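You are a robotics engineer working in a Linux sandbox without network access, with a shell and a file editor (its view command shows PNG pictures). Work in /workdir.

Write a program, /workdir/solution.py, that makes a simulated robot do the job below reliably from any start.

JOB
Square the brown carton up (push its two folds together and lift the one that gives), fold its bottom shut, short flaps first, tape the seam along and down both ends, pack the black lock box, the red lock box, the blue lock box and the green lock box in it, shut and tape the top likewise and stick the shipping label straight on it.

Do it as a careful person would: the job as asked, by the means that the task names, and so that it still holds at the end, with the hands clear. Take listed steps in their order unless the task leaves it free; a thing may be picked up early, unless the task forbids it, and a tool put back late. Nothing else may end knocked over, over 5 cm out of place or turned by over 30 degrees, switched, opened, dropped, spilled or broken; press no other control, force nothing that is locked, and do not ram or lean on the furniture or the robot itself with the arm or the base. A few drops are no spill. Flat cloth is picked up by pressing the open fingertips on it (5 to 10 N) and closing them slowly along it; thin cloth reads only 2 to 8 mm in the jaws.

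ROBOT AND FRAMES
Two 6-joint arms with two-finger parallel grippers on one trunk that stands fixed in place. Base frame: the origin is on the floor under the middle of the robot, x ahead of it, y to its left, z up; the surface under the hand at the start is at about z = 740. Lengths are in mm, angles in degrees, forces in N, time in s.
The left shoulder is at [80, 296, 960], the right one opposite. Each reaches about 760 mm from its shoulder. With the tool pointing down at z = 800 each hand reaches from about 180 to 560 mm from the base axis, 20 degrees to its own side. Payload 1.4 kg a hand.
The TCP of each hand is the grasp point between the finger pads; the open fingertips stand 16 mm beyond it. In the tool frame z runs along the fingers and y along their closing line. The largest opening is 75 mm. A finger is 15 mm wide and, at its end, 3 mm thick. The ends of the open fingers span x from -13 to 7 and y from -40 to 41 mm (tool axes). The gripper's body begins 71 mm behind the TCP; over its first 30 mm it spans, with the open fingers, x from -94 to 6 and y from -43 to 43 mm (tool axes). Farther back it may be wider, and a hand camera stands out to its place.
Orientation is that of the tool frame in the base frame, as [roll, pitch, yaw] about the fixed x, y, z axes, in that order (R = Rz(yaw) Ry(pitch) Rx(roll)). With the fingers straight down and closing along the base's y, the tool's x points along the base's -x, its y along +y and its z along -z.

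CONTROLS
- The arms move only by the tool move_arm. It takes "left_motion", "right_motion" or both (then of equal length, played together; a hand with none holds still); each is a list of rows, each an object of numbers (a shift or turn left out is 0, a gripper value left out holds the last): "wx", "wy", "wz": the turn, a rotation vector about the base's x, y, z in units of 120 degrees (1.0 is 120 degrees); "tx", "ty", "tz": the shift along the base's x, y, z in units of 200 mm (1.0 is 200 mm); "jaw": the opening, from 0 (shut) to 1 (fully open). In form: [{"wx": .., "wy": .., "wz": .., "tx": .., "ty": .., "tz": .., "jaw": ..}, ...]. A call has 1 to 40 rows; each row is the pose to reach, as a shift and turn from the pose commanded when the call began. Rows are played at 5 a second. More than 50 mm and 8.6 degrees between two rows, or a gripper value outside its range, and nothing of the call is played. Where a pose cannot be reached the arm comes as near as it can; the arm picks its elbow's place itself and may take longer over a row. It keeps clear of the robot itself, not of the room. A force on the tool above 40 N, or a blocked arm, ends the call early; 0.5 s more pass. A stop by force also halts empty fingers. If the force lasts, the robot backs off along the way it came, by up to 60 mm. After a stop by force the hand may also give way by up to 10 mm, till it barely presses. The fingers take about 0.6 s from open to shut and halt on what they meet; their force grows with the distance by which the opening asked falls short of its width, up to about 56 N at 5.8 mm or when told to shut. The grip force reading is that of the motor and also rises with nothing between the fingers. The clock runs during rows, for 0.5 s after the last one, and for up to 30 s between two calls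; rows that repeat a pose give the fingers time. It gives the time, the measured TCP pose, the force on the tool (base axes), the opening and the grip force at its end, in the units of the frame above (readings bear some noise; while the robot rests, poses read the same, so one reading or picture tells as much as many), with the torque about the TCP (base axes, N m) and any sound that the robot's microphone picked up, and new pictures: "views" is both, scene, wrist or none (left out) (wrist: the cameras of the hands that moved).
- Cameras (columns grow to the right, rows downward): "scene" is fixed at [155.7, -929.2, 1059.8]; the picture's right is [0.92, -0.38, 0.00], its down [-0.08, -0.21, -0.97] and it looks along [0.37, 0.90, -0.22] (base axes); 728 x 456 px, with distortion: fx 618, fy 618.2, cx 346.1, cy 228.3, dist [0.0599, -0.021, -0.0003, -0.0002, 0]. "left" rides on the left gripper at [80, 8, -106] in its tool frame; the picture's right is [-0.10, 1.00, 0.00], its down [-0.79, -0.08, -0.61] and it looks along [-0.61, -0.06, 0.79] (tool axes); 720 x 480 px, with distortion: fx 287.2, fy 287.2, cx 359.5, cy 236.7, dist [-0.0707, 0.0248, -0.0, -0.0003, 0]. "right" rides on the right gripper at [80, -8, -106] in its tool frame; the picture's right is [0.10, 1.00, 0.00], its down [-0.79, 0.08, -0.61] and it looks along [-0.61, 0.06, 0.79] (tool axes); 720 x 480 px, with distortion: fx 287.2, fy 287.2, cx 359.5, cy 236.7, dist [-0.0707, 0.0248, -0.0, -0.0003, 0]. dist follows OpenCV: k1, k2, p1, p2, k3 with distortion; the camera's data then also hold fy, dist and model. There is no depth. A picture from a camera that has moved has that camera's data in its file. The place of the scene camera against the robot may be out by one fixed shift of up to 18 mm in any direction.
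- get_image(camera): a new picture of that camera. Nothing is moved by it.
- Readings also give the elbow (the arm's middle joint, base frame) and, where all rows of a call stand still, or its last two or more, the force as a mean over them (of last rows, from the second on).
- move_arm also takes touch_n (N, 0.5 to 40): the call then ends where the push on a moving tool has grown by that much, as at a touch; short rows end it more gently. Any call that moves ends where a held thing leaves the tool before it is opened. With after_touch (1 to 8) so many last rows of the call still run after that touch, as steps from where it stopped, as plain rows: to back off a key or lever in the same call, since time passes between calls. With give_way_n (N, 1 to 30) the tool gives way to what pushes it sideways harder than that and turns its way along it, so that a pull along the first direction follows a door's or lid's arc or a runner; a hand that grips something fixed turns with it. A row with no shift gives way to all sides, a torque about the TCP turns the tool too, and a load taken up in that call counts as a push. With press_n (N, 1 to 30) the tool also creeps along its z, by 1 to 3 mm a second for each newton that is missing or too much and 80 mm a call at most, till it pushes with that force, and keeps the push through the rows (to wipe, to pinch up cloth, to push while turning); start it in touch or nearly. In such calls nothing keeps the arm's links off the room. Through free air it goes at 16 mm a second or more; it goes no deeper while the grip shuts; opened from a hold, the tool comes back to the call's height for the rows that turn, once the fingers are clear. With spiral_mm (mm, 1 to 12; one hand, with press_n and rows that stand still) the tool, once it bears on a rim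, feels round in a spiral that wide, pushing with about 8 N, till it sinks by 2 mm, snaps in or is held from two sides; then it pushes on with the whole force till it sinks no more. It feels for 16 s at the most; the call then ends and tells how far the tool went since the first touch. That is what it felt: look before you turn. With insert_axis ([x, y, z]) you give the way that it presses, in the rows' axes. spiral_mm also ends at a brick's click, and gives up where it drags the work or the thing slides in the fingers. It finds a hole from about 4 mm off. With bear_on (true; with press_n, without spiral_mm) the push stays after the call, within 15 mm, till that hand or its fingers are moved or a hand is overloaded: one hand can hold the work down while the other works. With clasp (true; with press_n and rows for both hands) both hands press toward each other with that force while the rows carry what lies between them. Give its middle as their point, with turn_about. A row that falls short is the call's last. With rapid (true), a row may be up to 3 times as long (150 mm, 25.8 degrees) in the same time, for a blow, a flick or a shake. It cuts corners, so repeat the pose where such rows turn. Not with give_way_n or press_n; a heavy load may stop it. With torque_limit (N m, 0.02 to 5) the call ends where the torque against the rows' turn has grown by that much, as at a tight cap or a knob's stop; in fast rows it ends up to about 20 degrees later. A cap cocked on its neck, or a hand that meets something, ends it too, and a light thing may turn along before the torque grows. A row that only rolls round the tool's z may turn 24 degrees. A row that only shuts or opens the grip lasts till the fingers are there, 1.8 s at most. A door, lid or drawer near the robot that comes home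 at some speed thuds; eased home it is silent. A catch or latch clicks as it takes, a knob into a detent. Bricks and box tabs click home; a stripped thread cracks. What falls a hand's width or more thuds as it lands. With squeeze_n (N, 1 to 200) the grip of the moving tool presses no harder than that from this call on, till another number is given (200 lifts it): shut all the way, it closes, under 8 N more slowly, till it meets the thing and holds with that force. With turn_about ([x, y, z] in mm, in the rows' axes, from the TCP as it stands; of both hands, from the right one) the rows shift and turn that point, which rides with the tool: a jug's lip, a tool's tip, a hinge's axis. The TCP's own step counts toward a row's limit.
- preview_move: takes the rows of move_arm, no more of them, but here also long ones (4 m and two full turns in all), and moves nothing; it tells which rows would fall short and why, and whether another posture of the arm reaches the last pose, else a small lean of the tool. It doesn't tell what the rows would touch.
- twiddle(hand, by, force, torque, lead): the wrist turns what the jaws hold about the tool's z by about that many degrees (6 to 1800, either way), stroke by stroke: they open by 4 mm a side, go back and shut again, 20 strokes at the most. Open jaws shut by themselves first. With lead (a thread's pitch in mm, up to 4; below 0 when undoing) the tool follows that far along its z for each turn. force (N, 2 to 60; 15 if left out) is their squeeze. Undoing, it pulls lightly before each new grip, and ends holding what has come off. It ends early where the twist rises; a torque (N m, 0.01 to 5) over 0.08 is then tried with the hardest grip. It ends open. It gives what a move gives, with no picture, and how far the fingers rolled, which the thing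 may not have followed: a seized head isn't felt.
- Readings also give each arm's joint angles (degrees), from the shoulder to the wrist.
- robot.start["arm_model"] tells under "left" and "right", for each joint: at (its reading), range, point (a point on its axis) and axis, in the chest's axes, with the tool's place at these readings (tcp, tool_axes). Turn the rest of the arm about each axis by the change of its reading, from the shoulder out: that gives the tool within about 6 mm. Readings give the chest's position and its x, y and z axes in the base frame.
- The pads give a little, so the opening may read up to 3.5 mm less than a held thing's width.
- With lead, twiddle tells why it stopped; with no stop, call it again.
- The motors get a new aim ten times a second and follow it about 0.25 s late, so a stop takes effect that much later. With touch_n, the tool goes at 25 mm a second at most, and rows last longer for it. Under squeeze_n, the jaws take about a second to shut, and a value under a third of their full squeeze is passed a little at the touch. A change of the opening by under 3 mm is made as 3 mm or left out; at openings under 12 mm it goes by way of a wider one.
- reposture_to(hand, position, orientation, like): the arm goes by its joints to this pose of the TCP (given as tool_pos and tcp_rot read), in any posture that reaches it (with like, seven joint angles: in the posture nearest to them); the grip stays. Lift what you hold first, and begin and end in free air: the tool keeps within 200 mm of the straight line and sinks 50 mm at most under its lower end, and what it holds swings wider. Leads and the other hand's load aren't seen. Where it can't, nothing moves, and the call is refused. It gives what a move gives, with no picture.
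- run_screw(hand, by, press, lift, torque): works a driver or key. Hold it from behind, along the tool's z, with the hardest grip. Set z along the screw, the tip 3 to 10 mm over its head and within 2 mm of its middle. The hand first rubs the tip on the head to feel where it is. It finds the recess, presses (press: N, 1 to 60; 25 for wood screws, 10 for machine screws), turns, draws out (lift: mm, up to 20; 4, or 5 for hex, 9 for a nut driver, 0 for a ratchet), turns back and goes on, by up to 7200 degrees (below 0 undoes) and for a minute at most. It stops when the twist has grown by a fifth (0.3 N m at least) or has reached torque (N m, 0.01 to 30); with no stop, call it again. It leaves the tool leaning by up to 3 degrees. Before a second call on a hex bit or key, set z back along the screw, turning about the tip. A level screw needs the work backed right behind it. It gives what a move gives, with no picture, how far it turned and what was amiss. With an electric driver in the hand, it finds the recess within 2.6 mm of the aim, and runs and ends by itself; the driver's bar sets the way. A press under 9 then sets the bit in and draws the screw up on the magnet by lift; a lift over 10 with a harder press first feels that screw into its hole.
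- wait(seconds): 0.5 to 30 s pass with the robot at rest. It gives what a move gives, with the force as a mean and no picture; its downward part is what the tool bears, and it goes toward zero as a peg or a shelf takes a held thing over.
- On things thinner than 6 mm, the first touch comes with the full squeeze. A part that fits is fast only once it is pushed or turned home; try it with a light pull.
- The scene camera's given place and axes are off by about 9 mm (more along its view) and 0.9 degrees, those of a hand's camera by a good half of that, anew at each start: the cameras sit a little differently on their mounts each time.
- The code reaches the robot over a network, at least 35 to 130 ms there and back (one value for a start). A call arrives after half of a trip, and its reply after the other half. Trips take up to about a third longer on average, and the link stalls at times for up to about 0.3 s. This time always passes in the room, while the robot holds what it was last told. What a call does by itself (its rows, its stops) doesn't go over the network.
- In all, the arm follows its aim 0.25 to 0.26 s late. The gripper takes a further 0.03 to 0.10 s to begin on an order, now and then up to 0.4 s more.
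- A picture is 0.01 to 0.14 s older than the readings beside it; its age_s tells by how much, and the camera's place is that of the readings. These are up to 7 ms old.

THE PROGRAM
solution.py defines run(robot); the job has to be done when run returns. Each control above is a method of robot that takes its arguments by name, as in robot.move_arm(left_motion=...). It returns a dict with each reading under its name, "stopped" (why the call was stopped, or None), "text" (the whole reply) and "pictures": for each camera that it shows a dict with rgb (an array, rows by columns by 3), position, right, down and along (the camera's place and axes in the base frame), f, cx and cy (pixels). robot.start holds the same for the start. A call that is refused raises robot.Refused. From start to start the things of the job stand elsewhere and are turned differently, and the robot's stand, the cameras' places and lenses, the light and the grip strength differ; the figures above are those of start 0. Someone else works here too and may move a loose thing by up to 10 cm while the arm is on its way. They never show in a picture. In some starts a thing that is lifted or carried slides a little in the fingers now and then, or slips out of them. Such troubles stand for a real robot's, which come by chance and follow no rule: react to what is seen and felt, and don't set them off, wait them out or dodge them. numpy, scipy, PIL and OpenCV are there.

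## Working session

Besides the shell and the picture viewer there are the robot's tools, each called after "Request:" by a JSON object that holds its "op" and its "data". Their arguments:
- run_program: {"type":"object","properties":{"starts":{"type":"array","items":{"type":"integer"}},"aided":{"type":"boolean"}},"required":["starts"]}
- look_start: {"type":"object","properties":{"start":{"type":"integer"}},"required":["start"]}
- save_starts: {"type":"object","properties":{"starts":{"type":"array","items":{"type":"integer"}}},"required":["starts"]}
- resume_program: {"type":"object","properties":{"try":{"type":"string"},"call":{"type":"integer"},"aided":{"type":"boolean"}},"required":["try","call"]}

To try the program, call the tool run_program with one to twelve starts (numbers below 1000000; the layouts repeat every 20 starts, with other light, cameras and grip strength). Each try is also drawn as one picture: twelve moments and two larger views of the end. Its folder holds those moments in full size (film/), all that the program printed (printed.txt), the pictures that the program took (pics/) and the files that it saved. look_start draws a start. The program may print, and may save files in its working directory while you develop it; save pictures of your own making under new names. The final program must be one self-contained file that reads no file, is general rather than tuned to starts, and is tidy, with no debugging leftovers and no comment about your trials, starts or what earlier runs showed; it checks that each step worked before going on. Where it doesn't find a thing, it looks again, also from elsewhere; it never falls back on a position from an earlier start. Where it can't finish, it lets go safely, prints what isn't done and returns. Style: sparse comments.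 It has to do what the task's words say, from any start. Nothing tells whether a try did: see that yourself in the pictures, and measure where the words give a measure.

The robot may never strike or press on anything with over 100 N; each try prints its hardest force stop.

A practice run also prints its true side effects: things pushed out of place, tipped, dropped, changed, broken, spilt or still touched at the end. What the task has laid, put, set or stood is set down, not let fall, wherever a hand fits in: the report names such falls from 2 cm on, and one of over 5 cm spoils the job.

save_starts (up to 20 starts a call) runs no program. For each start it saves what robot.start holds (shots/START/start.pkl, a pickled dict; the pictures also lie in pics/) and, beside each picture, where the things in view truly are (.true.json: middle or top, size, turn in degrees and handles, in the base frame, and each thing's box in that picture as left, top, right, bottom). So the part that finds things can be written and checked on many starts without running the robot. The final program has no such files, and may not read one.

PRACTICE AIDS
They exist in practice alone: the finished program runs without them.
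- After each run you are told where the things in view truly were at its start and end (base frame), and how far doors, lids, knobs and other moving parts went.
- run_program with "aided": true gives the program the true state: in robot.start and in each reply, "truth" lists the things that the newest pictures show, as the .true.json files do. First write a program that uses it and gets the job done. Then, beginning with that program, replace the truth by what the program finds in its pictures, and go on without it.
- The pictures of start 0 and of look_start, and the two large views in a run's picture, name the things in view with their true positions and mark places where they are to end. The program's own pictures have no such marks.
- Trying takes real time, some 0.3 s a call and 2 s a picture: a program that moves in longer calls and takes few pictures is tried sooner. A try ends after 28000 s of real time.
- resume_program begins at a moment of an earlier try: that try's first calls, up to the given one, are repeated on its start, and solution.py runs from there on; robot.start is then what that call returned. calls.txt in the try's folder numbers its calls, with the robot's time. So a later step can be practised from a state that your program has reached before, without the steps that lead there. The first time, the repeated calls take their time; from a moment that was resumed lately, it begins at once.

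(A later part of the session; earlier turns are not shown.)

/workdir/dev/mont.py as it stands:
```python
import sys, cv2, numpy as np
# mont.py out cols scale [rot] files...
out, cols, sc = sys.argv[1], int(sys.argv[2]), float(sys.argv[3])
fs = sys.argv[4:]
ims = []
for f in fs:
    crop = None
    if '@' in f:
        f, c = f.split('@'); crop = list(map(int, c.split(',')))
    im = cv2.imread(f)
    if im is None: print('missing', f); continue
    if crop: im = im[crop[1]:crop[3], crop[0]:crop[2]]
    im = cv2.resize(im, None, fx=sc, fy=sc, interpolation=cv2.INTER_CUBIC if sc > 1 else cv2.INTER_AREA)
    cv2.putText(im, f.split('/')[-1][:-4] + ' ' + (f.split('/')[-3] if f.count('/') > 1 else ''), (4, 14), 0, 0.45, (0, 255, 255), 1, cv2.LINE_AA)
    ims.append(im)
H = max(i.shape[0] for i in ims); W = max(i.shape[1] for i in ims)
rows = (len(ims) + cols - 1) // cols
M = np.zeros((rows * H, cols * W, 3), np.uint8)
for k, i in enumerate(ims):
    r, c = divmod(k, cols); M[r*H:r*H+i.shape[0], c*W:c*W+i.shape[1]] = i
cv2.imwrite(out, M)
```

```bash
cd /workdir; cat dev/pack.py dev/rig.py; cat dev/o.sh dev/last.sh dev/lib.py
```

```text
TIP_CORNERS = np.array([[x, y, 16.] for x in (-7, 6.5) for y in (-3, 3)])


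SLOTS = ((False, -1), (False, 1), (True, -1), (True, 1))


class PackJob(FoldJob):
    def lay_down(self, goal, force=11., pivot=np.array([-48., 0, 0])):
        """Lifts the standing carton between two fingertips, so that it swings over, and lays it down with its open end near."""
        K = self.carton
        first, last = K @ pose(pivot), goal @ pose([-pivot[0], 0, -pivot[2]], turn(Y, 90))
        path = blend(first, last, [0, .3, .4, 1, 1])
        path[1:-1, 2, 3] = TABLE + np.array([160, 182, 140])
        azimuth, tilt, roll = combinations(np.arange(-60, 61, 15), np.arange(30, 59, 7), np.arange(0, 360, 15))
        ways, ranks, points = {}, {}, {}
        for h, s in SIDE.items():
            R = facing(azimuth - 90 * s, tilt, 0, roll)
            depth = s * R[:, 1] @ TIP_CORNERS.T
            points[h], depth = TIP_CORNERS[depth.argmin(1)], np.sort(depth, 1)
            holds = tip_at(s * LONG / 2 * Y, R, points[h])
            ways[h] = path[[0, 0, 1, 2, 3, 4, 4]] @ shifted(holds[:, None], s * np.array([25, 0, 0, 0, 0, 0, 25])[:, None] * Y)
            body = hand_balls(h, 0)
            off = s * apply(holds[:, None], body[:, :3])[..., 1] - body[:, 3] - LONG / 2
            free = np.flatnonzero((off > .1 * (16 - body[:, 2]) - 4).all(1))
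            bonus = 6 * np.minimum(depth[:, 1] - depth[:, 0], 1.5) - np.abs(azimuth) / 20
            ranks[h] = [(score, free[i]) for score, i in self.ranked(h, ways[h][free], 'carton', 0, bonus[free], count=40)]
        score, *chosen = self.pair(ways, ranks)
        if chosen[0] is None:
            raise Failed('no hold to turn the carton over by')
        print('lay', score, [(azimuth[i], tilt[i], roll[i]) for i in chosen], [r[0] for r in ranks.values()])
        at = lambda k: {h: ways[h][i, k] for h, i in zip(HANDS, chosen)}
        inward = lambda F, n: {h: -n * s * F[:3, 1] for h, s in SIDE.items()}
        self.travel(**at(0), jaw={h: 0 for h in HANDS})
        for h, i in zip(HANDS, chosen):
            self.arms[h].point = points[h][i]
        self.go(**at(1), speed=25)
        self.go(**at(1), rows=8, push=inward(first, force), hold=1)
        self.go(**at([2, 3]), speed=25, push=inward(path[2], force), hold=8)
        self.go(**at([4, 5]), speed=30, push=inward(last, force))
        self.go(**at(5), rows=6, push=inward(last, 0))
        self.go(**at(6), speed=50)
        self.state()
        self.left.point = self.right.point = TIP
        self.put_carton(goal, (0, 0, 0, 0), 4)

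    def inside(self, x, y, z, tilt, yaw):
        """A box in the carton, by its middle and that middle's height over the table."""
        x, y, z, tilt, yaw = np.broadcast_arrays(x, y, z - TALL / 2 - self.below, tilt, yaw)
        return self.carton @ pose(np.stack([x, y, z], -1), turn(-Y, tilt) @ turn(Z, yaw)) @ pose(-18 * Z)

    def slot_ways(self, far, end):
        """The right hand's grips and ways that lower a box into one end of the carton, best first."""
        found = []
        tilt, entry, skew, way_round, y = (a[:, None] for a in combinations([12, 16, 20] if far else [0, 4, 8], [0, 10, 20], [-5, 0, 5], [90, -90], [30, 42]))
        share = np.array([0, .2, .5, 1, 1])
        B = self.inside(share * (29 if far else tilt - 10), end * (y + (55 - y) * share), np.array([190, 150, 110, 75, 31]), entry + (tilt - entry) * share, way_round + skew)
        for lean, offset in zip(*combinations([-15, -5, 5, 10, 15, 25], [-24, -12, 0, 12, 24])):
            grip = box_grip(lean, offset)
            self.right.held = np.c_[apply(inv(grip), BOX_BALLS[:, :3]), BOX_BALLS[:, 3]]
            bonus = -np.abs(tilt / 4 - 3 * far) - np.abs(skew) / 2 - abs(offset) / 12
            found += [(score, grip, B[i] @ grip, (lean, offset, *(a[i, 0] for a in (tilt, entry, skew, way_round, y))))
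                      for score, i in self.ranked('right', B @ grip, ('carton inside', 'table'), 64, bonus[:, 0], most=8, count=10)[:1]]
        self.right.held = np.zeros((0, 4))
        return sorted(found, key=lambda f: -f[0])

    def draw_near(self, end):
        """The shut fingers draw the box at this end to the near wall."""
        held = inv(self.carton) @ self.right.goal
        tilt, y = (a[:, None] for a in combinations([4, 8, 12, 16], [-10, 0, 10, 20]))
        x, y, z = np.broadcast_arrays([38, 38, -10, -4], apply(held, TIP)[1] + end * y, np.array([65, 31, 31, 65]) - TALL / 2 - self.below)
        ways = self.carton @ tip_at(np.stack([x, y, z], -1), turn(-Y, tilt) @ held[:3, :3])
        found = self.ranked('right', ways, 'carton inside', 0, -np.abs(y[:, 0] - 55 * end) / 10, most=8)
        print('draw', found[:1])
        if found:
            self.go(right=ways[found[0][1], 0], jaw={'right': 0}, hold=2)
            self.go(right=ways[found[0][1], 1:], speed=50)

    def pack(self, colour, slot):
        for attempt in range(3):
            self.locate()
            self.find_box(colour)
            options = self.slot_ways(*slot)
            if not options:
                raise Failed('no way into the carton')
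            options = [o for o in options if o[0] > options[0][0] - 4]
            print(colour, [(round(o[0]), o[3]) for o in options])
            grips = pose(R=turn(Z, [0, 180.]))[:, None] @ np.array([o[1] for o in options])
            found = self.ranked('right', self.over(self.boxes[colour] @ grips.reshape(-1, 4, 4)), (colour, 'table'), 75, np.tile([o[0] for o in options], 2), most=10)
            if found:
                break
            self.move_box(colour, self.free_places(colour, options[0][1]))
        else:
            raise Failed(f'the {colour} box cannot be taken')
        twin, i = divmod(found[0][1], len(options))
        grip, way = options[i][1:3]
        self.boxes[colour] = self.boxes[colour] @ pose(R=turn(Z, 180. * twin))
        self.park('left')
        self.take_box('right', colour, grip)
        self.travel(right=way[0])
        self.show_box('right', colour, grip)
        self.go(right=way[1:4], speed=70, spin=25)
        self.go(right=way[4], speed=40, hold=1)
        self.show_box('right', colour, grip)
        self.stay('right', jaw={'right': 63}, hold=2)
        self.right.held = np.zeros((0, 4))
        self.go(right=way[3], speed=90)
        if not slot[0]:
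            self.draw_near(slot[1])
        self.go(right=way[2::-1], speed=90, views='wrist')
        self.show_box('right', colour, grip)
        self.state()


import pickle, time, copy, threading, os
np.set_printoptions(precision=1, suppress=True, linewidth=200, legacy='1.25')
_out = open('out.txt', 'a', buffering=1)
_print = print
LIMIT = [900]


def _watch():
    while time.process_time() < LIMIT[0]:
        time.sleep(5)
    _print('watchdog', flush=True)
    os._exit(3)


threading.Thread(target=_watch, daemon=True).start()


def print(*a, **k):
    _print(*a, file=_out)


class Dev:
    """Logging and resuming."""
    quiet = False

    def resume(self, src=None, cal=None):
        self.log, self.shots = [], {}
        if src and os.path.exists(f'/workdir/runs/{src}/log2.pkl'):
            self.log = [l for l in pickle.load(open(f'/workdir/runs/{src}/log2.pkl', 'rb')) if l['reply']['time'] <= self.reply['time'] + .01]
            for h in HANDS:
                self.arms[h].__dict__.update(copy.deepcopy(self.log[-1]['arms'][h]))
            self.__dict__.update(copy.deepcopy(self.log[-1].get('memo', {})))
            self.count = self.log[-1]['n']
        elif src:
            old = [l for l in pickle.load(open(f'/workdir/runs/{src}/log.pkl', 'rb')) if l[2]['time'] <= self.reply['time'] + .01]
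            self.count = old[-1][0]
            for h in HANDS:
                arm = self.arms[h]
                arm.aim = old[-1][1][h]
                arm.lead = ik(h, arm.aim)[0] - arm.q
        else:
            self.count = 0
        if cal:
            for h, p in pickle.load(open(f'/workdir/dev/{cal}.pkl', 'rb')).items():
                self.arms[h].par = p
        Body.take(self, self.reply)
        self.blocks.update(FURNITURE)
        self.__dict__.setdefault('known', {}).update({t['name']: t for t in self.reply.get('truth', [])})
        self.t0 = time.time()
        print('resumed', self.count, self.reply['time'])
        return self

    def take(self, reply):
        before = {h: self.arms[h].read for h in HANDS}
        Body.take(self, reply)
        self.count += 1
        self.__dict__.setdefault('known', {}).update({t['name']: t for t in reply.get('truth', [])})
        extra = [k + ': ' + str(v) for k, v in reply.items() if v and not any(s in k for s in (
            'tool_pos', 'tcp_rot', 'force', 'torque', 'width', 'joint', 'elbow', 'chest', 'text', 'time', 'truth', 'pictures'))]
        s = f"#{self.count} t={reply['time']} ({time.time() - self.t0:.0f})"
        for h, a in self.arms.items():
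            if apart(before[h], a.read)[0] > .25 or np.any(a.push):
                p = apply(a.now, a.point)
                s += f" | {h[0]} {p} err {p - apply(a.goal, a.point)} F {a.exerted()} w {a.width}"
        if not self.quiet or extra:
            print(s, *extra)
        memo = {k: v for k, v in self.__dict__.items() if k in getattr(self, 'MEMO', ())}
        self.log.append({'n': self.count, 'arms': {h: copy.deepcopy(a.__dict__) for h, a in self.arms.items()}, 'memo': copy.deepcopy(memo),
                         'reply': {k: v for k, v in reply.items() if k not in ('pictures', 'text')}})
        for h in reply.get('pictures') or {}:
            if h in HANDS:
                self.shots[self.count, h] = {k: v for k, v in self.view(h).__dict__.items() if k not in ('rgb', 'free')} | {'width': self.arms[h].width}
                cv2.imwrite(f'c{self.count:03d}_{h}.png', reply['pictures'][h]['rgb'][..., 2::-1])
            else:
                cv2.imwrite(f'c{self.count:03d}_{h}.png', reply['pictures'][h]['rgb'][..., 2::-1])

    def save(self):
        pickle.dump(self.log, open('log2.pkl', 'wb'))
        pickle.dump(self.shots, open('shots.pkl', 'wb'))

    def truth(self):
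        return {t['name'].replace('brown carton ', ''): t for t in self.reply.get('truth', [])}

    def carton_true(self, end='bottom'):
        T, P, Q = self.truth(), [], []
        s = 1 if end == 'bottom' else -1
        for n, t in T.items():
            w = n.split()
            if n == 'brown carton':
                P.append([-76.5, 0, 0]); Q.append(t['centre'])
            elif 'pivot' in t and w[0] in ('front', 'back', 'left', 'right'):
                c = {'front': [-76.5, 0, 46], 'back': [76.5, 0, 46], 'left': [0, 111.5, 42], 'right': [0, -111.5, 42]}[w[0]]
                P.append([c[0], c[1], c[2] * {'wall': 0, 'bottom': 1, 'top': -1}[w[1]]]); Q.append(t['centre' if w[1] == 'wall' else 'pivot'])
        if len(P) < 3:
            return None
        P, Q = np.array(P, float) * [s, 1, s], np.array(Q, float)
        R = Rotation.align_vectors(Q - Q.mean(0), P - P.mean(0))[0].as_matrix()
        return pose(Q.mean(0) - R @ P.mean(0), R)

    def state(self, *a):
        T, K = self.truth(), self.carton_true()
        print('    ', *a, K is not None and f"K {K[:3, 3]} yaw {bearing(K[:3, 1]) - 90:.1f}" + (f" z {K[:3, 2].round(2).tolist()}" if abs(K[2, 2]) < .9995 else ''),
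              *[''.join(w[0] for w in k.split()[:2]) + '=' + str(round(t['now'])) for k, t in sorted(T.items()) if 'now' in t and (abs(t['now']) > 2.5 and k not in ('back wall', 'left wall'))])


class Rig(Dev, PackJob):
    MEMO = ("seam", "bias", "trim", "end", "grip", "flaps", "below", 'carton', 'blocks', 'gun', 'boxes', 'label', 'notes', 'start', 'known', 'top', 'flat', 'shear',
            'leaflet', 'home', 'work', 'gauge', 'rest', 'todo', 'packed', 'zone')

    def frame(self):
        """Turn and shift from the true frame into the calibrated one, from the things as first found."""
        P, Q = [], []
        for n, F in [(c + ' lock box', B) for c, B in self.boxes.items()] + [('shipping label', self.label), ('brown carton', self.flat), ('blue tape gun', self.gun)]:
            if n in self.known:
                P.append([*self.known[n]['centre'][:2], 0]); Q.append([*F[:2, 3], 0])
        P, Q = np.array(P), np.array(Q)
        R = turn(Z, rotvec(Rotation.align_vectors(Q - Q.mean(0), P - P.mean(0))[0].as_matrix())[2] * 0 + np.degrees(np.arctan2(np.cross(P - P.mean(0), Q - Q.mean(0))[:, 2].sum(), ((P - P.mean(0)) * (Q - Q.mean(0))).sum())))
        self.gauge = pose(Q.mean(0) - R @ P.mean(0), R)
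        print('gauge', round(bearing(R[:, 0]), 2), (Q - P).mean(0)[:2], 'left over', np.abs(apply(self.gauge, P) - Q).max())

    def against(self, name, F, shape, offset=0, period=360):
        t = {t['name']: t for t in self.reply.get('truth', [])}.get(name)
        fits = [(round(f[1], 2), round(f[2])) for f in getattr(shape, 'fits', [])]
        e = t and placing(F) - placing(self.gauge @ place([*t['centre'][:2], t['yaw'] + offset]))
        print('  found', self.count, name, placing(F), fits, 'err', t and np.r_[e[:2], wrap(e[2], period)], (t or {}).get('tilt') or '')

    def find_flat(self, *a, **k):
        super().find_flat(*a, **k); self.against('brown carton', self.flat, FLAT_CARTON, 90)

    def find_gun(self, *a, **k):
        super().find_gun(*a, **k); self.against('blue tape gun', self.gun, GUN)

    def find_box(self, c, *a, **k):
        super().find_box(c, *a, **k); self.against(c + ' lock box', self.boxes[c], BOX_TOP, 0, 180)

    def find_carton(self, *a, **k):
        super().find_carton(*a, **k)
        K, C = self.carton_true(getattr(self, 'end', 'bottom')), self.carton
        K = K is not None and self.gauge @ K
        print('  found', self.count, 'carton', C[:3, 3], round(bearing(C[:3, 1]) - 90, 1), 'shear', round(self.shear, 1), np.array(list(self.flaps.values())).round(),
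              [(round(f[1], 2), round(f[2])) for f in self.shape.fits], 'err', K is not False and np.r_[(C - K)[:3, 3], wrap(bearing(C[:3, 1]) - bearing(K[:3, 1]), 180)])
        self.state()

    def show_box(self, h, colour):
        t = self.truth().get(colour + ' lock box')
        B = self.arms[h].now @ inv(self.grip)
        print('   box', self.count, colour, self.arms[h].width, t and ('err', apply(B, 18 * Z) - apply(self.gauge, t['centre']), round(wrap(bearing(B[:3, 0]) - t['yaw'] - bearing(self.gauge[:3, 0]), 180), 1), t['tilt']), 'F', self.arms[h].exerted())

    def wall_angle(self):
        return 180 - self.truth()['back wall']['now']


def run(robot):
    g = Rig(robot).resume(*SRC)
    try:
        main(g)
    except Failed as e:
        print('FAILED', e)
    except Exception:
        import traceback
        print(traceback.format_exc())
    finally:
        g.save()
#!/bin/bash
# compact log of the last run
cd /workdir; R=$(ls -dt runs/*/ | head -1); echo $R
sed -E 's/^(#[0-9]+) t=.* (heard: .*|stopped.*)$/\1 \2/; s/bb=90 fb=90 lb=90 rb=90//; s/([0-9]\.[0-9])[0-9]{4,}/\1/g; s/ +/ /g; s/\[ /[/g; s/ \]/]/g' $R/out.txt | cut -c1-${1:-200} | awk '/^#/{printf "%s; ", $0; next}1'; tail -n 6 $R/printed.txt | cut -c1-300
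#!/bin/bash
# last.sh cols scale cam [crop]: montage of the last run's pictures and its log
cd /workdir; R=$(ls -dt runs/*/ | head -1); echo $R; cat $R/out.txt | cut -c1-250; tail -n 8 $R/printed.txt | cut -c1-300
F=$(ls $R/c[0-9]*${3:-}.png 2>/dev/null | sed "s/\$/${4:-}/"); [ -n "$F" ] && python3 dev/mont.py v/m.png ${1:-3} ${2:-0.66} $F; true
import pickle, json, glob, sys, os
exec(open('/workdir/dev/core.py').read()); exec(open('/workdir/dev/vision.py').read()); exec(open('/workdir/dev/sight.py').read())
np.set_printoptions(precision=1, suppress=True, linewidth=200)
def arms_of(par):
    A={h:ArmModel(h) for h in HANDS}
    for h in HANDS: A[h].par=par[h]
    return A
def load_views(f, arms=None):
    out=[]
    for d in pickle.load(open(f,'rb')):
        v=View.__new__(View); v.__dict__.update(d)
        if arms and v.hand: v.T=arms[v.hand].camera(v.read,v.told)
        out.append(v)
    return out
def truth0(s):
    T={}
    for c in ['scene','left','right']:
        for t in json.load(open(f'/workdir/shots/{s%20}/pics/000_{c}.true.json'))['things']: T[t['name']]=t
    return T
def mosaic(views,z,step=1.,lo=(50,-700),hi=(950,560)):
    G=level_grid(z,step,lo,hi); S=[v.sample(G) for v in views]
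    I=np.array([np.where(m[...,None],a,np.nan) for a,m in S],np.float32)
    import warnings; warnings.simplefilter('ignore')
    return np.nan_to_num(np.nanmedian(I,0)).astype(np.uint8), G
exec(open('/workdir/dev/space.py').read()); exec(open('/workdir/dev/motion.py').read())
def shots(run):
    out={}
    for (n,h),d in pickle.load(open(f'/workdir/runs/{run}/shots.pkl','rb')).items():
        f=f'/workdir/runs/{run}/c{n:03d}_{h}.png'
        if not os.path.exists(f): continue
        v=View.__new__(View); v.__dict__.update(d)
        v.rgb=np.ascontiguousarray(cv2.imread(f)[...,::-1]); v.free=np.full(v.rgb.shape[:2],255,np.uint8)
        v.hide(v.read,finger_hulls(d['width']),7); v.free[355:]=0
        out[n,h[0]]=v
    return out
def logs(run):
    return {l['n']:l for l in pickle.load(open(f'/workdir/runs/{run}/log2.pkl','rb'))}
def plane(v,T,xr,yr,step=.25,tick=10,label=''):
    x,y=np.meshgrid(np.arange(xr[0],xr[1],step),np.arange(yr[1],yr[0],-step))
    im=v.sample(apply(T,np.dstack([x,y,0*x])))[0][...,::-1].copy()
    o=im.copy()
    for a in range(int(np.ceil(xr[0]/tick))*tick,xr[1],tick):
        u=int((a-xr[0])/step); cv2.line(o,(u,0),(u,o.shape[0]),(255,255,0),1)
    for a in range(int(np.ceil(yr[0]/tick))*tick,yr[1],tick):
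        u=int((yr[1]-a)/step); cv2.line(o,(0,u),(o.shape[1],u),(255,255,0),1)
    im=cv2.addWeighted(im,.8,o,.2,0)
    for a in range(int(np.ceil(xr[0]/tick/2))*tick*2,xr[1],tick*2): cv2.putText(im,str(a),(int((a-xr[0])/step)+1,10),0,.35,(0,255,255),1)
    for a in range(int(np.ceil(yr[0]/tick/2))*tick*2,yr[1],tick*2): cv2.putText(im,str(a),(0,int((yr[1]-a)/step)-1),0,.35,(0,255,255),1)
    cv2.putText(im,label,(30,im.shape[0]-6),0,.5,(0,255,255),1)
    return im
def sheet(ims,cols,out='/workdir/v/m.png'):
    H=max(i.shape[0] for i in ims); W=max(i.shape[1] for i in ims)
    M=np.zeros(((len(ims)+cols-1)//cols*H,cols*W,3),np.uint8)
    for k,i in enumerate(ims):
        r,c=divmod(k,cols); M[r*H:r*H+i.shape[0],c*W:c*W+i.shape[1]]=i
    cv2.imwrite(out,M)
class NoRobot:
    start={'left_tool_pos':[317,236,955],'left_tcp_rot':[180,0,180],'right_tool_pos':[317,-99,961],'right_tcp_rot':[180,0,180]}
def model():
    b=Body(NoRobot)
    for a in b.arms.values(): a.par[:]=0; a.par[12:18]=ArmModel.MEAN[12:18]
    return b
for _f in ('find','boxes','job','gun','fold','pack'): exec(open(f'/workdir/dev/{_f}.py').read())
def job():
    b=PackJob(NoRobot)
    for a in b.arms.values(): a.par[:]=0; a.par[12:18]=ArmModel.MEAN[12:18]
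    return b
def true_carton(l,end='bottom'):
    s=open('/workdir/dev/rig.py').read(); ns=dict(globals())
    exec('class D:\n'+s[s.index('    def truth(self)'):s.index('    def state(self')],ns)
    d=ns['D'](); d.reply=l['reply']; return d.carton_true(end)
def draw(im,v,pts,col=(0,255,255),closed=True):
    pts=np.asarray(pts,float); pts=np.r_[pts,pts[:1]] if closed else pts
    for a,b in zip(pts[:-1],pts[1:]):
        u=v.project(np.linspace(a,b,12)); u=u[u[:,0]>-5e3]
        if len(u)>1: cv2.polylines(im,[(u*16).astype(np.int32)],False,col,1,cv2.LINE_AA,4)
def draw_carton(im,v,K,flaps=(0,0,0,0),col=(0,255,255)):
    for side,a in zip(SIDES,flaps):
        h=(LONG if side%180==0 else WIDE)/2
        draw(im,v,apply(K@flap_pose(side,a),[[0,2-h,0],[0,2-h,FLAP],[0,h-2,FLAP],[0,h-2,0]]),col)
        draw(im,v,apply(K@flap_pose(side,0),[[0,-h,0],[0,-h,-TALL],[0,h,-TALL],[0,h,0]]),col)
def draw_box(im,v,B,col=(255,0,255)):
    draw(im,v,apply(B,[[x*47.5,y*28,36] for x,y in ((1,1),(1,-1),(-1,-1),(-1,1))]),col)
```

Request:
{"op": "run_program", "data": {"starts": [0,5,16,8,2,11], "aided": true}}

```text
start 0: the program ran to its end; ended at 23 s after 8 calls; force stops 0; side effects: none; picture: runs/064_start0/film.png
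truly, at the start (base frame, mm): brown carton middle [415.0, -91.0, 742.0], turned -110.0 degrees; black lock box middle [336.0, 121.0, 758.0], turned -149.0 degrees; brown carton inside top [378.0, -78.0, 818.0], turned -110.0 degrees; red lock box middle [314.0, 288.0, 758.0], turned 158.0 degrees; blue lock box middle [522.0, 112.0, 758.0], turned 165.0 degrees; green lock box middle [478.0, 234.0, 758.0], turned -9.0 degrees; shipping label middle [679.0, 115.0, 815.0], turned -83.0 degrees; brown carton front bottom flap middle [336.0, -63.0, 742.0], turned to 0.0 degrees (shut 90.0, open 0.0); brown carton left bottom flap middle [352.0, -31.0, 748.0], turned to 0.0 degrees (shut 90.0, open 0.0); brown carton back bottom flap middle [286.0, -204.0, 751.0], turned to 0.0 degrees (shut 90.0, open 0.0); brown carton left wall middle [427.0, -58.0, 748.0], turned to 2.0 degrees (shut 90.0, open 0.0); brown carton back wall middle [365.0, -232.0, 751.0], turned to 178.0 degrees (shut 90.0, open 0.0); brown carton right bottom flap middle [278.0, -239.0, 744.0], turned to -0.0 degrees (shut 90.0, open 0.0); brown carton right wall middle [353.0, -266.0, 744.0], turned to 2.0 degrees (shut 90.0, open 0.0); brown carton left top flap middle [502.0, -85.0, 748.0], turned to 0.0 degrees (shut 90.0, open 0.0); brown carton front top flap middle [494.0, -120.0, 742.0], turned to 0.0 degrees (shut 90.0, open 0.0)
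truly, at the end (base frame, mm): black lock box middle [336.0, 121.0, 758.0], turned -149.0 degrees; brown carton inside top [378.0, -78.0, 818.0], turned -110.0 degrees; red lock box middle [314.0, 288.0, 758.0], turned 158.0 degrees; blue lock box middle [522.0, 112.0, 758.0], turned 165.0 degrees; green lock box middle [478.0, 234.0, 758.0], turned -9.0 degrees; shipping label middle [679.0, 115.0, 815.0], turned -83.0 degrees; brown carton left top flap middle [502.0, -85.0, 748.0], turned to 0.0 degrees (shut 90.0, open 0.0); brown carton left wall middle [427.0, -58.0, 748.0], turned to 2.0 degrees (shut 90.0, open 0.0); brown carton front top flap middle [494.0, -120.0, 742.0], turned to 0.0 degrees (shut 90.0, open 0.0); brown carton left bottom flap middle [352.0, -31.0, 748.0], turned to 0.0 degrees (shut 90.0, open 0.0); brown carton front bottom flap middle [336.0, -63.0, 742.0], turned to 0.0 degrees (shut 90.0, open 0.0); brown carton back top flap middle [444.0, -261.0, 751.0], turned to 0.0 degrees (shut 90.0, open 0.0); brown carton back wall middle [365.0, -232.0, 751.0], turned to 178.0 degrees (shut 90.0, open 0.0); brown carton right top flap middle [428.0, -293.0, 744.0], turned to -0.0 degrees (shut 90.0, open 0.0); brown carton right wall middle [353.0, -266.0, 744.0], turned to 2.0 degrees (shut 90.0, open 0.0); brown carton back bottom flap middle [286.0, -204.0, 751.0], turned to 0.0 degrees (shut 90.0, open 0.0)
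truly, parts that move: brown carton front bottom flap turns from 90 (shut) to 0 (open) degrees: 0 at the start, 0 to 0 on the way, 0 at the end; brown carton left bottom flap turns from 90 (shut) to 0 (open) degrees: 0 at the start, 0 to 0 on the way, 0 at the end; brown carton back bottom flap turns from 90 (shut) to 0 (open) degrees: 0 at the start, 0 to 0 on the way, 0 at the end; brown carton left wall turns from 90 (shut) to 0 (open) degrees: 2 at the start, 2 to 2 on the way, 2 at the end; brown carton back wall turns from 90 (shut) to 0 (open) degrees: 178 at the start, 178 to 178 on the way, 178 at the end; brown carton right bottom flap turns from 90 (shut) to 0 (open) degrees: -0 at the start, -0 to -0 on the way, -0 at the end; brown carton right wall turns from 90 (shut) to 0 (open) degrees: 2 at the start, 2 to 2 on the way, 2 at the end; brown carton left top flap turns from 90 (shut) to 0 (open) degrees: 0 at the start, 0 to 0 on the way, 0 at the end

start 5: the program ran to its end; ended at 20 s after 7 calls; force stops 0; side effects: none; picture: runs/064_start5/film.png
truly, at the start (base frame, mm): brown carton middle [379.0, -85.0, 742.0], turned -77.0 degrees; black lock box middle [487.0, 115.0, 758.0], turned 34.0 degrees; brown carton inside top [341.0, -94.0, 818.0], turned -77.0 degrees; red lock box middle [404.0, 296.0, 758.0], turned -128.0 degrees; blue lock box middle [698.0, 78.0, 758.0], turned -35.0 degrees; green lock box middle [550.0, 336.0, 758.0], turned -113.0 degrees; shipping label middle [682.0, 259.0, 815.0], turned -101.0 degrees; brown carton left bottom flap middle [294.0, -69.0, 748.0], turned to 0.0 degrees (shut 90.0, open 0.0); brown carton front bottom flap middle [297.0, -104.0, 742.0], turned to 0.0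 degrees (shut 90.0, open 0.0); brown carton left wall middle [371.0, -51.0, 748.0], turned to 2.0 degrees (shut 90.0, open 0.0); brown carton left top flap middle [449.0, -33.0, 748.0], turned to 0.0 degrees (shut 90.0, open 0.0); brown carton front top flap middle [461.0, -67.0, 742.0], turned to 0.0 degrees (shut 90.0, open 0.0); brown carton back bottom flap middle [331.0, -250.0, 751.0], turned to 0.0 degrees (shut 90.0, open 0.0); brown carton back wall middle [412.0, -231.0, 751.0], turned to 178.0 degrees (shut 90.0, open 0.0); brown carton right bottom flap middle [342.0, -283.0, 744.0], turned to -0.0 degrees (shut 90.0, open 0.0); brown carton right wall middle [420.0, -266.0, 744.0], turned to 2.0 degrees (shut 90.0, open 0.0)
truly, at the end (base frame, mm): black lock box middle [487.0, 115.0, 758.0], turned 34.0 degrees; brown carton inside top [341.0, -94.0, 818.0], turned -77.0 degrees; red lock box middle [404.0, 296.0, 758.0], turned -128.0 degrees; blue lock box middle [698.0, 78.0, 758.0], turned -35.0 degrees; green lock box middle [550.0, 336.0, 758.0], turned -113.0 degrees; shipping label middle [682.0, 259.0, 815.0], turned -101.0 degrees; brown carton back top flap middle [494.0, -213.0, 751.0], turned to 0.0 degrees (shut 90.0, open 0.0); brown carton back wall middle [412.0, -231.0, 751.0], turned to 178.0 degrees (shut 90.0, open 0.0); brown carton right top flap middle [498.0, -248.0, 744.0], turned to -0.0 degrees (shut 90.0, open 0.0); brown carton right wall middle [420.0, -266.0, 744.0], turned to 2.0 degrees (shut 90.0, open 0.0); brown carton front top flap middle [461.0, -67.0, 742.0], turned to 0.0 degrees (shut 90.0, open 0.0); brown carton left top flap middle [449.0, -33.0, 748.0], turned to 0.0 degrees (shut 90.0, open 0.0);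 brown carton left wall middle [371.0, -51.0, 748.0], turned to 2.0 degrees (shut 90.0, open 0.0); brown carton back bottom flap middle [331.0, -250.0, 751.0], turned to 0.0 degrees (shut 90.0, open 0.0); brown carton right bottom flap middle [342.0, -283.0, 744.0], turned to -0.0 degrees (shut 90.0, open 0.0); brown carton front bottom flap middle [297.0, -104.0, 742.0], turned to 0.0 degrees (shut 90.0, open 0.0)
truly, parts that move: brown carton left bottom flap turns from 90 (shut) to 0 (open) degrees: 0 at the start, 0 to 0 on the way, 0 at the end; brown carton front bottom flap turns from 90 (shut) to 0 (open) degrees: 0 at the start, 0 to 0 on the way, 0 at the end; brown carton left wall turns from 90 (shut) to 0 (open) degrees: 2 at the start, 2 to 2 on the way, 2 at the end; brown carton left top flap turns from 90 (shut) to 0 (open) degrees: 0 at the start, 0 to 0 on the way, 0 at the end; brown carton front top flap turns from 90 (shut) to 0 (open) degrees: 0 at the start, 0 to 0 on the way, 0 at the end; brown carton back bottom flap turns from 90 (shut) to 0 (open) degrees: 0 at the start, 0 to 0 on the way, 0 at the end; brown carton back wall turns from 90 (shut) to 0 (open) degrees: 178 at the start, 178 to 178 on the way, 178 at the end; brown carton right bottom flap turns from 90 (shut) to 0 (open) degrees: -0 at the start, -0 to -0 on the way, -0 at the end

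start 16: the program ran to its end; ended at 20 s after 7 calls; force stops 0; side effects: none; picture: runs/064_start16/film.png
truly, at the start (base frame, mm): brown carton middle [283.0, -119.0, 742.0], turned -82.0 degrees; black lock box middle [450.0, 105.0, 758.0], turned -17.0 degrees; brown carton inside top [244.0, -125.0, 818.0], turned -82.0 degrees; red lock box middle [338.0, 258.0, 758.0], turned 2.0 degrees; blue lock box middle [576.0, -11.0, 758.0], turned -156.0 degrees; green lock box middle [289.0, 87.0, 758.0], turned -9.0 degrees; shipping label middle [461.0, 264.0, 815.0], turned -117.0 degrees; brown carton left top flap middle [358.0, -74.0, 748.0], turned to 0.0 degrees (shut 90.0, open 0.0); brown carton left wall middle [279.0, -85.0, 748.0], turned to 2.0 degrees (shut 90.0, open 0.0); brown carton front top flap middle [366.0, -108.0, 742.0], turned to 0.0 degrees (shut 90.0, open 0.0); label feeder middle [484.0, 253.0, 777.0], turned -117.0 degrees; brown carton left bottom flap middle [199.0, -95.0, 748.0], turned to 0.0 degrees (shut 90.0, open 0.0); brown carton front bottom flap middle [200.0, -131.0, 742.0], turned to 0.0 degrees (shut 90.0, open 0.0); brown carton back top flap middle [386.0, -257.0, 751.0], turned to 0.0 degrees (shut 90.0, open 0.0); brown carton back wall middle [303.0, -268.0, 751.0], turned to 178.0 degrees (shut 90.0, open 0.0); brown carton right top flap middle [387.0, -292.0, 744.0], turned to -0.0 degrees (shut 90.0, open 0.0)
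truly, at the end (base frame, mm): black lock box middle [450.0, 105.0, 758.0], turned -17.0 degrees; brown carton inside top [244.0, -125.0, 818.0], turned -82.0 degrees; red lock box middle [338.0, 258.0, 758.0], turned 2.0 degrees; blue lock box middle [576.0, -11.0, 758.0], turned -156.0 degrees; green lock box middle [289.0, 87.0, 758.0], turned -9.0 degrees; shipping label middle [461.0, 264.0, 815.0], turned -117.0 degrees; brown carton back top flap middle [386.0, -257.0, 751.0], turned to 0.0 degrees (shut 90.0, open 0.0); brown carton front top flap middle [366.0, -108.0, 742.0], turned to 0.0 degrees (shut 90.0, open 0.0); brown carton right top flap middle [387.0, -292.0, 744.0], turned to -0.0 degrees (shut 90.0, open 0.0); brown carton left top flap middle [358.0, -74.0, 748.0], turned to 0.0 degrees (shut 90.0, open 0.0); label feeder middle [484.0, 253.0, 777.0], turned -117.0 degrees; brown carton back wall middle [303.0, -268.0, 751.0], turned to 178.0 degrees (shut 90.0, open 0.0); brown carton right wall middle [308.0, -303.0, 744.0], turned to 2.0 degrees (shut 90.0, open 0.0); brown carton left wall middle [279.0, -85.0, 748.0], turned to 2.0 degrees (shut 90.0, open 0.0); brown carton back bottom flap middle [220.0, -279.0, 751.0], turned to 0.0 degrees (shut 90.0, open 0.0); blue tape gun middle [378.0, -461.0, 769.0], turned 15.0 degrees
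truly, parts that move: brown carton left top flap turns from 90 (shut) to 0 (open) degrees: 0 at the start, 0 to 0 on the way, 0 at the end; brown carton left wall turns from 90 (shut) to 0 (open) degrees: 2 at the start, 2 to 2 on the way, 2 at the end; brown carton front top flap turns from 90 (shut) to 0 (open) degrees: 0 at the start, 0 to 0 on the way, 0 at the end; brown carton left bottom flap turns from 90 (shut) to 0 (open) degrees: 0 at the start, 0 to 0 on the way, 0 at the end; brown carton front bottom flap turns from 90 (shut) to 0 (open) degrees: 0 at the start, 0 to 0 on the way, 0 at the end; brown carton back top flap turns from 90 (shut) to 0 (open) degrees: 0 at the start, 0 to 0 on the way, 0 at the end; brown carton back wall turns from 90 (shut) to 0 (open) degrees: 178 at the start, 178 to 178 on the way, 178 at the end; brown carton right top flap turns from 90 (shut) to 0 (open) degrees: -0 at the start, -0 to -0 on the way, -0 at the end

start 8: the program ran to its end; ended at 20 s after 7 calls; force stops 0; side effects: none; picture: runs/064_start8/film.png
truly, at the start (base frame, mm): brown carton middle [354.0, -147.0, 742.0], turned -62.0 degrees; black lock box middle [311.0, 46.0, 758.0], turned -171.0 degrees; brown carton inside top [319.0, -166.0, 818.0], turned -62.0 degrees; red lock box middle [310.0, 198.0, 758.0], turned 73.0 degrees; blue lock box middle [492.0, 44.0, 758.0], turned -3.0 degrees; green lock box middle [535.0, 201.0, 758.0], turned 133.0 degrees; shipping label middle [624.0, 54.0, 815.0], turned -89.0 degrees; brown carton left wall middle [337.0, -116.0, 748.0], turned to 2.0 degrees (shut 90.0, open 0.0); brown carton left bottom flap middle [267.0, -154.0, 748.0], turned to 0.0 degrees (shut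 90.0, open 0.0); brown carton left top flap middle [407.0, -78.0, 748.0], turned to 0.0 degrees (shut 90.0, open 0.0); brown carton front bottom flap middle [280.0, -187.0, 742.0], turned to 0.0 degrees (shut 90.0, open 0.0); brown carton front top flap middle [428.0, -107.0, 742.0], turned to 0.0 degrees (shut 90.0, open 0.0); brown carton back wall middle [425.0, -279.0, 751.0], turned to 178.0 degrees (shut 90.0, open 0.0); brown carton back bottom flap middle [351.0, -319.0, 751.0], turned to 0.0 degrees (shut 90.0, open 0.0); brown carton back top flap middle [499.0, -239.0, 751.0], turned to 0.0 degrees (shut 90.0, open 0.0); brown carton right wall middle [442.0, -310.0, 744.0], turned to 2.0 degrees (shut 90.0, open 0.0)
truly, at the end (base frame, mm): black lock box middle [311.0, 46.0, 758.0], turned -171.0 degrees; brown carton inside top [319.0, -166.0, 818.0], turned -62.0 degrees; red lock box middle [310.0, 198.0, 758.0], turned 73.0 degrees; blue lock box middle [492.0, 44.0, 758.0], turned -3.0 degrees; green lock box middle [535.0, 201.0, 758.0], turned 133.0 degrees; shipping label middle [624.0, 54.0, 815.0], turned -89.0 degrees; brown carton back top flap middle [499.0, -239.0, 751.0], turned to 0.0 degrees (shut 90.0, open 0.0); brown carton back wall middle [425.0, -279.0, 751.0], turned to 178.0 degrees (shut 90.0, open 0.0); brown carton front top flap middle [428.0, -107.0, 742.0], turned to 0.0 degrees (shut 90.0, open 0.0); brown carton right top flap middle [512.0, -272.0, 744.0], turned to -0.0 degrees (shut 90.0, open 0.0); brown carton left top flap middle [407.0, -78.0, 748.0], turned to 0.0 degrees (shut 90.0, open 0.0); brown carton right wall middle [442.0, -310.0, 744.0], turned to 2.0 degrees (shut 90.0, open 0.0); brown carton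 left wall middle [337.0, -116.0, 748.0], turned to 2.0 degrees (shut 90.0, open 0.0); brown carton back bottom flap middle [351.0, -319.0, 751.0], turned to 0.0 degrees (shut 90.0, open 0.0); brown carton front bottom flap middle [280.0, -187.0, 742.0], turned to 0.0 degrees (shut 90.0, open 0.0); brown carton right bottom flap middle [371.0, -348.0, 744.0], turned to -0.0 degrees (shut 90.0, open 0.0)
truly, parts that move: brown carton left wall turns from 90 (shut) to 0 (open) degrees: 2 at the start, 2 to 2 on the way, 2 at the end; brown carton left bottom flap turns from 90 (shut) to 0 (open) degrees: 0 at the start, 0 to 0 on the way, 0 at the end; brown carton left top flap turns from 90 (shut) to 0 (open) degrees: 0 at the start, 0 to 0 on the way, 0 at the end; brown carton front bottom flap turns from 90 (shut) to 0 (open) degrees: 0 at the start, 0 to 0 on the way, 0 at the end; brown carton front top flap turns from 90 (shut) to 0 (open) degrees: 0 at the start, 0 to 0 on the way, 0 at the end; brown carton back wall turns from 90 (shut) to 0 (open) degrees: 178 at the start, 178 to 178 on the way, 178 at the end; brown carton back bottom flap turns from 90 (shut) to 0 (open) degrees: 0 at the start, 0 to 0 on the way, 0 at the end; brown carton back top flap turns from 90 (shut) to 0 (open) degrees: 0 at the start, 0 to 0 on the way, 0 at the end

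start 2: the program ran to its end; ended at 20 s after 7 calls; force stops 1, the hardest at 40 N; side effects: none; picture: runs/064_start2/film.png
truly, at the start (base frame, mm): brown carton middle [384.0, -91.0, 742.0], turned -90.0 degrees; black lock box middle [368.0, 74.0, 758.0], turned 164.0 degrees; brown carton inside top [344.0, -91.0, 818.0], turned -90.0 degrees; red lock box middle [311.0, 221.0, 758.0], turned -41.0 degrees; blue lock box middle [620.0, -31.0, 758.0], turned -16.0 degrees; green lock box middle [453.0, 223.0, 758.0], turned 52.0 degrees; shipping label middle [625.0, 130.0, 815.0], turned -90.0 degrees; brown carton left bottom flap middle [304.0, -56.0, 748.0], turned to 0.0 degrees (shut 90.0, open 0.0); brown carton front bottom flap middle [300.0, -91.0, 742.0], turned to 0.0 degrees (shut 90.0, open 0.0); brown carton left wall middle [384.0, -56.0, 748.0], turned to 2.0 degrees (shut 90.0, open 0.0); brown carton back bottom flap middle [300.0, -241.0, 751.0], turned to 0.0 degrees (shut 90.0, open 0.0); brown carton left top flap middle [464.0, -56.0, 748.0], turned to 0.0 degrees (shut 90.0, open 0.0); brown carton back wall middle [384.0, -241.0, 751.0], turned to 178.0 degrees (shut 90.0, open 0.0); brown carton front top flap middle [468.0, -91.0, 742.0], turned to 0.0 degrees (shut 90.0, open 0.0); brown carton right bottom flap middle [304.0, -276.0, 744.0], turned to -0.0 degrees (shut 90.0, open 0.0); brown carton right wall middle [383.0, -276.0, 744.0], turned to 2.0 degrees (shut 90.0, open 0.0)
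truly, at the end (base frame, mm): black lock box middle [368.0, 74.0, 758.0], turned 164.0 degrees; brown carton inside top [344.0, -91.0, 818.0], turned -90.0 degrees; red lock box middle [311.0, 221.0, 758.0], turned -41.0 degrees; blue lock box middle [620.0, -31.0, 758.0], turned -16.0 degrees; green lock box middle [453.0, 223.0, 758.0], turned 52.0 degrees; shipping label middle [625.0, 130.0, 815.0], turned -90.0 degrees; brown carton back top flap middle [467.0, -241.0, 751.0], turned to 0.0 degrees (shut 90.0, open 0.0); brown carton back wall middle [384.0, -241.0, 751.0], turned to 178.0 degrees (shut 90.0, open 0.0); brown carton right top flap middle [463.0, -276.0, 744.0], turned to -0.0 degrees (shut 90.0, open 0.0); brown carton front top flap middle [468.0, -91.0, 742.0], turned to 0.0 degrees (shut 90.0, open 0.0); brown carton right wall middle [383.0, -276.0, 744.0], turned to 2.0 degrees (shut 90.0, open 0.0); brown carton left top flap middle [464.0, -56.0, 748.0], turned to 0.0 degrees (shut 90.0, open 0.0); brown carton left wall middle [384.0, -56.0, 748.0], turned to 2.0 degrees (shut 90.0, open 0.0); brown carton back bottom flap middle [300.0, -241.0, 751.0], turned to 0.0 degrees (shut 90.0, open 0.0); brown carton right bottom flap middle [304.0, -276.0, 744.0], turned to -0.0 degrees (shut 90.0, open 0.0); brown carton front bottom flap middle [300.0, -91.0, 742.0], turned to 0.0 degrees (shut 90.0, open 0.0)
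truly, parts that move: brown carton left bottom flap turns from 90 (shut) to 0 (open) degrees: 0 at the start, 0 to 0 on the way, 0 at the end; brown carton front bottom flap turns from 90 (shut) to 0 (open) degrees: 0 at the start, 0 to 0 on the way, 0 at the end; brown carton left wall turns from 90 (shut) to 0 (open) degrees: 2 at the start, 2 to 2 on the way, 2 at the end; brown carton back bottom flap turns from 90 (shut) to 0 (open) degrees: 0 at the start, 0 to 0 on the way, 0 at the end; brown carton left top flap turns from 90 (shut) to 0 (open) degrees: 0 at the start, 0 to 0 on the way, 0 at the end; brown carton back wall turns from 90 (shut) to 0 (open) degrees: 178 at the start, 178 to 178 on the way, 178 at the end; brown carton front top flap turns from 90 (shut) to 0 (open) degrees: 0 at the start, 0 to 0 on the way, 0 at the end; brown carton right bottom flap turns from 90 (shut) to 0 (open) degrees: -0 at the start, -0 to -0 on the way, -0 at the end

start 11: the program ran to its end; ended at 21 s after 7 calls; force stops 0; side effects: none; picture: runs/064_start11/film.png
truly, at the start (base frame, mm): brown carton middle [377.0, -212.0, 742.0], turned -144.0 degrees; black lock box middle [431.0, 20.0, 758.0], turned 5.0 degrees; brown carton inside top [354.0, -181.0, 818.0], turned -144.0 degrees; red lock box middle [532.0, 108.0, 758.0], turned -102.0 degrees; blue lock box middle [521.0, -86.0, 758.0], turned -52.0 degrees; green lock box middle [702.0, 43.0, 758.0], turned 33.0 degrees; shipping label middle [709.0, -85.0, 815.0], turned -144.0 degrees; brown carton left bottom flap middle [358.0, -127.0, 748.0], turned to 0.0 degrees (shut 90.0, open 0.0); brown carton front bottom flap middle [327.0, -145.0, 742.0], turned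 to 0.0 degrees (shut 90.0, open 0.0); brown carton left wall middle [405.0, -192.0, 748.0], turned to 2.0 degrees (shut 90.0, open 0.0); brown carton back bottom flap middle [207.0, -234.0, 751.0], turned to 0.0 degrees (shut 90.0, open 0.0); brown carton back wall middle [256.0, -301.0, 751.0], turned to 178.0 degrees (shut 90.0, open 0.0); brown carton left top flap middle [453.0, -256.0, 748.0], turned to 0.0 degrees (shut 90.0, open 0.0); brown carton front top flap middle [427.0, -280.0, 742.0], turned to 0.0 degrees (shut 90.0, open 0.0); brown carton back top flap middle [306.0, -369.0, 751.0], turned to 0.0 degrees (shut 90.0, open 0.0); carton leaflet middle [544.0, -434.0, 873.0], turned -153.0 degrees
truly, at the end (base frame, mm): brown carton middle [377.0, -212.0, 742.0], turned -144.0 degrees; black lock box middle [431.0, 20.0, 758.0], turned 5.0 degrees; brown carton inside top [354.0, -181.0, 818.0], turned -144.0 degrees; red lock box middle [532.0, 108.0, 758.0], turned -102.0 degrees; blue lock box middle [521.0, -86.0, 758.0], turned -52.0 degrees; green lock box middle [702.0, 43.0, 758.0], turned 33.0 degrees; shipping label middle [709.0, -85.0, 815.0], turned -144.0 degrees; brown carton left wall middle [405.0, -192.0, 748.0], turned to 2.0 degrees (shut 90.0, open 0.0); brown carton left top flap middle [453.0, -256.0, 748.0], turned to 0.0 degrees (shut 90.0, open 0.0); brown carton left bottom flap middle [358.0, -127.0, 748.0], turned to 0.0 degrees (shut 90.0, open 0.0); brown carton front top flap middle [427.0, -280.0, 742.0], turned to 0.0 degrees (shut 90.0, open 0.0); brown carton front bottom flap middle [327.0, -145.0, 742.0], turned to 0.0 degrees (shut 90.0, open 0.0); carton leaflet middle [544.0, -434.0, 873.0], turned -153.0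 degrees; brown carton back wall middle [256.0, -301.0, 751.0], turned to 178.0 degrees (shut 90.0, open 0.0); brown carton back top flap middle [306.0, -369.0, 751.0], turned to 0.0 degrees (shut 90.0, open 0.0); label feeder middle [724.0, -106.0, 777.0], turned -144.0 degrees
truly, parts that move: brown carton left bottom flap turns from 90 (shut) to 0 (open) degrees: 0 at the start, 0 to 0 on the way, 0 at the end; brown carton front bottom flap turns from 90 (shut) to 0 (open) degrees: 0 at the start, 0 to 0 on the way, 0 at the end; brown carton left wall turns from 90 (shut) to 0 (open) degrees: 2 at the start, 2 to 2 on the way, 2 at the end; brown carton back bottom flap turns from 90 (shut) to 0 (open) degrees: 0 at the start, 0 to 0 on the way, 0 at the end; brown carton back wall turns from 90 (shut) to 0 (open) degrees: 178 at the start, 178 to 178 on the way, 178 at the end; brown carton left top flap turns from 90 (shut) to 0 (open) degrees: 0 at the start, 0 to 0 on the way, 0 at the end; brown carton front top flap turns from 90 (shut) to 0 (open) degrees: 0 at the start, 0 to 0 on the way, 0 at the end; brown carton back top flap turns from 90 (shut) to 0 (open) degrees: 0 at the start, 0 to 0 on the way, 0 at the end
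```

```bash
cd /workdir; for s in 0 5 16 8 2 11; do echo == $s; cat runs/064_start$s/out.txt | cut -c1-400; tail -n 4 runs/064_start$s/printed.txt | cut -c1-300; done
```

```text
== 0
resumed 0 0.0
#8 t=23.1 (38) | l [356.3 435.4 975.1] err [165.1 -96.3 -28.5] F [-17.1  27.7   3.2] w 0.0 | r [499.2 -91.5 921.2] err [111.8 -32.7 -24.1] F [-103.3  -22.4   52. ] w 0.0 stopped: stopped in row 4 (left hand): the arm was blocked; the commanded pose is now the measured one stops so far: 1 stopped in row 4 (left hand): the arm was blocked; the commanded pose is now the measured one
FAILED stopped in row 4 (left hand): the arm was blocked; the commanded pose is now the measured one
== 5
resumed 0 0.0
#7 t=20.3 (35) | l [376.1 426.2 971.4] err [  3.5 -15.   -2.3] F [-2.2  2.1  4.5] w 0.0 | r [ 471.  -169.4  927.5] err [-39.  -75.5  -0.7] F [ 63.9  26.1 -92.8] w 0.0 stopped: stopped in row 9 (left hand): the arm was blocked; the commanded pose is now the measured one stops so far: 1 stopped in row 9 (left hand): the arm was blocked; the commanded pose is now the measured one
FAILED stopped in row 9 (left hand): the arm was blocked; the commanded pose is now the measured one
== 16
resumed 0 0.0
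#7 t=19.6 (32) | l [378.8 355.2 948.6] err [  6.2 -86.1 -25.1] F [-18.7  19.6  45.5] w 0.0 | r [ 459.  -177.8  936.5] err [-51.  -83.9   8.2] F [  75.4   41.6 -136.4] w 0.0 stopped: stopped in row 7 (left hand): the arm was blocked; the commanded pose is now the measured one stops so far: 1 stopped in row 7 (left hand): the arm was blocked; the commanded pose is now the measured one
FAILED stopped in row 7 (left hand): the arm was blocked; the commanded pose is now the measured one
== 8
resumed 0 0.0
#7 t=19.9 (33) | l [378.5 352.7 948.1] err [  5.9 -88.5 -25.6] F [-17.5  20.5  46.5] w 0.0 | r [ 457.5 -178.4  939. ] err [-52.5 -84.5  10.7] F [  75.1   41.  -136. ] w 0.0 stopped: stopped in row 7 (left hand): the arm was blocked; the commanded pose is now the measured one stops so far: 1 stopped in row 7 (left hand): the arm was blocked; the commanded pose is now the measured one
FAILED stopped in row 7 (left hand): the arm was blocked; the commanded pose is now the measured one
== 2
resumed 0 0.0
#7 t=19.9 (28) | l [383.5 369.1 946.6] err [ 10.9 -72.1 -27.1] F [-16.8  15.3  40.2] w 0.0 | r [ 458.  -177.7  932.8] err [-52.  -83.8   4.5] F [  73.8   38.9 -131.1] w 0.0 stopped: stopped in row 7 (left hand): the force on the tool passed its limit at 40 N (the readings are from after the stop); the commanded pose is now the measured one stops so far: 1, the hardest at 40 N stopped in row 7 (lef
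FAILED stopped in row 7 (left hand): the force on the tool passed its limit at 40 N (the readings are from after the stop); the commanded pose is now the measured one
== 11
resumed 0 0.0
#7 t=20.5 (33) | l [373.  433.3 976.2] err [ 0.4 -7.9  2.5] F [-0.8  1.2  0. ] w 0.0 | r [ 471.3 -169.1  925.9] err [-38.7 -75.2  -2.3] F [ 62.   24.4 -87.3] w 0.0 stopped: stopped in row 9 (left hand): the arm was blocked; the commanded pose is now the measured one stops so far: 1 stopped in row 9 (left hand): the arm was blocked; the commanded pose is now the measured one
FAILED stopped in row 9 (left hand): the arm was blocked; the commanded pose is now the measured one
```

```bash
cd /workdir; ls runs/064_start16 runs/064_start16/film; cat runs/064_start16/calls.txt | cut -c1-200; python3 dev/mont.py v/m.png 2 0.8 runs/064_start16/c006_left.png runs/064_start16/c006_right.png $(ls runs/064_start16/film/* | tail -2)
```

```text
runs/064_start16:
c001_left.png
c001_right.png
c002_left.png
c002_right.png
c003_left.png
c003_right.png
c004_left.png
c004_right.png
c005_left.png
c005_right.png
c006_left.png
c006_right.png
c007_left.png
c007_right.png
calls.txt
film
film.png
log2.pkl
out.txt
pics
printed.txt
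shots.pkl
solution.py

runs/064_start16/film:
00_0s.png
01_0s.png
02_9s.png
03_9s.png
04_9s.png
05_9s.png
06_18s.png
07_18s.png
08_18s.png
09_18s.png
10_20s.png
11_20s.png
1 2.4 s move_arm
2 4.9 s move_arm
3 8.6 s move_arm
4 10.7 s move_arm
5 13.4 s move_arm
6 17.7 s move_arm
7 19.6 s move_arm
```

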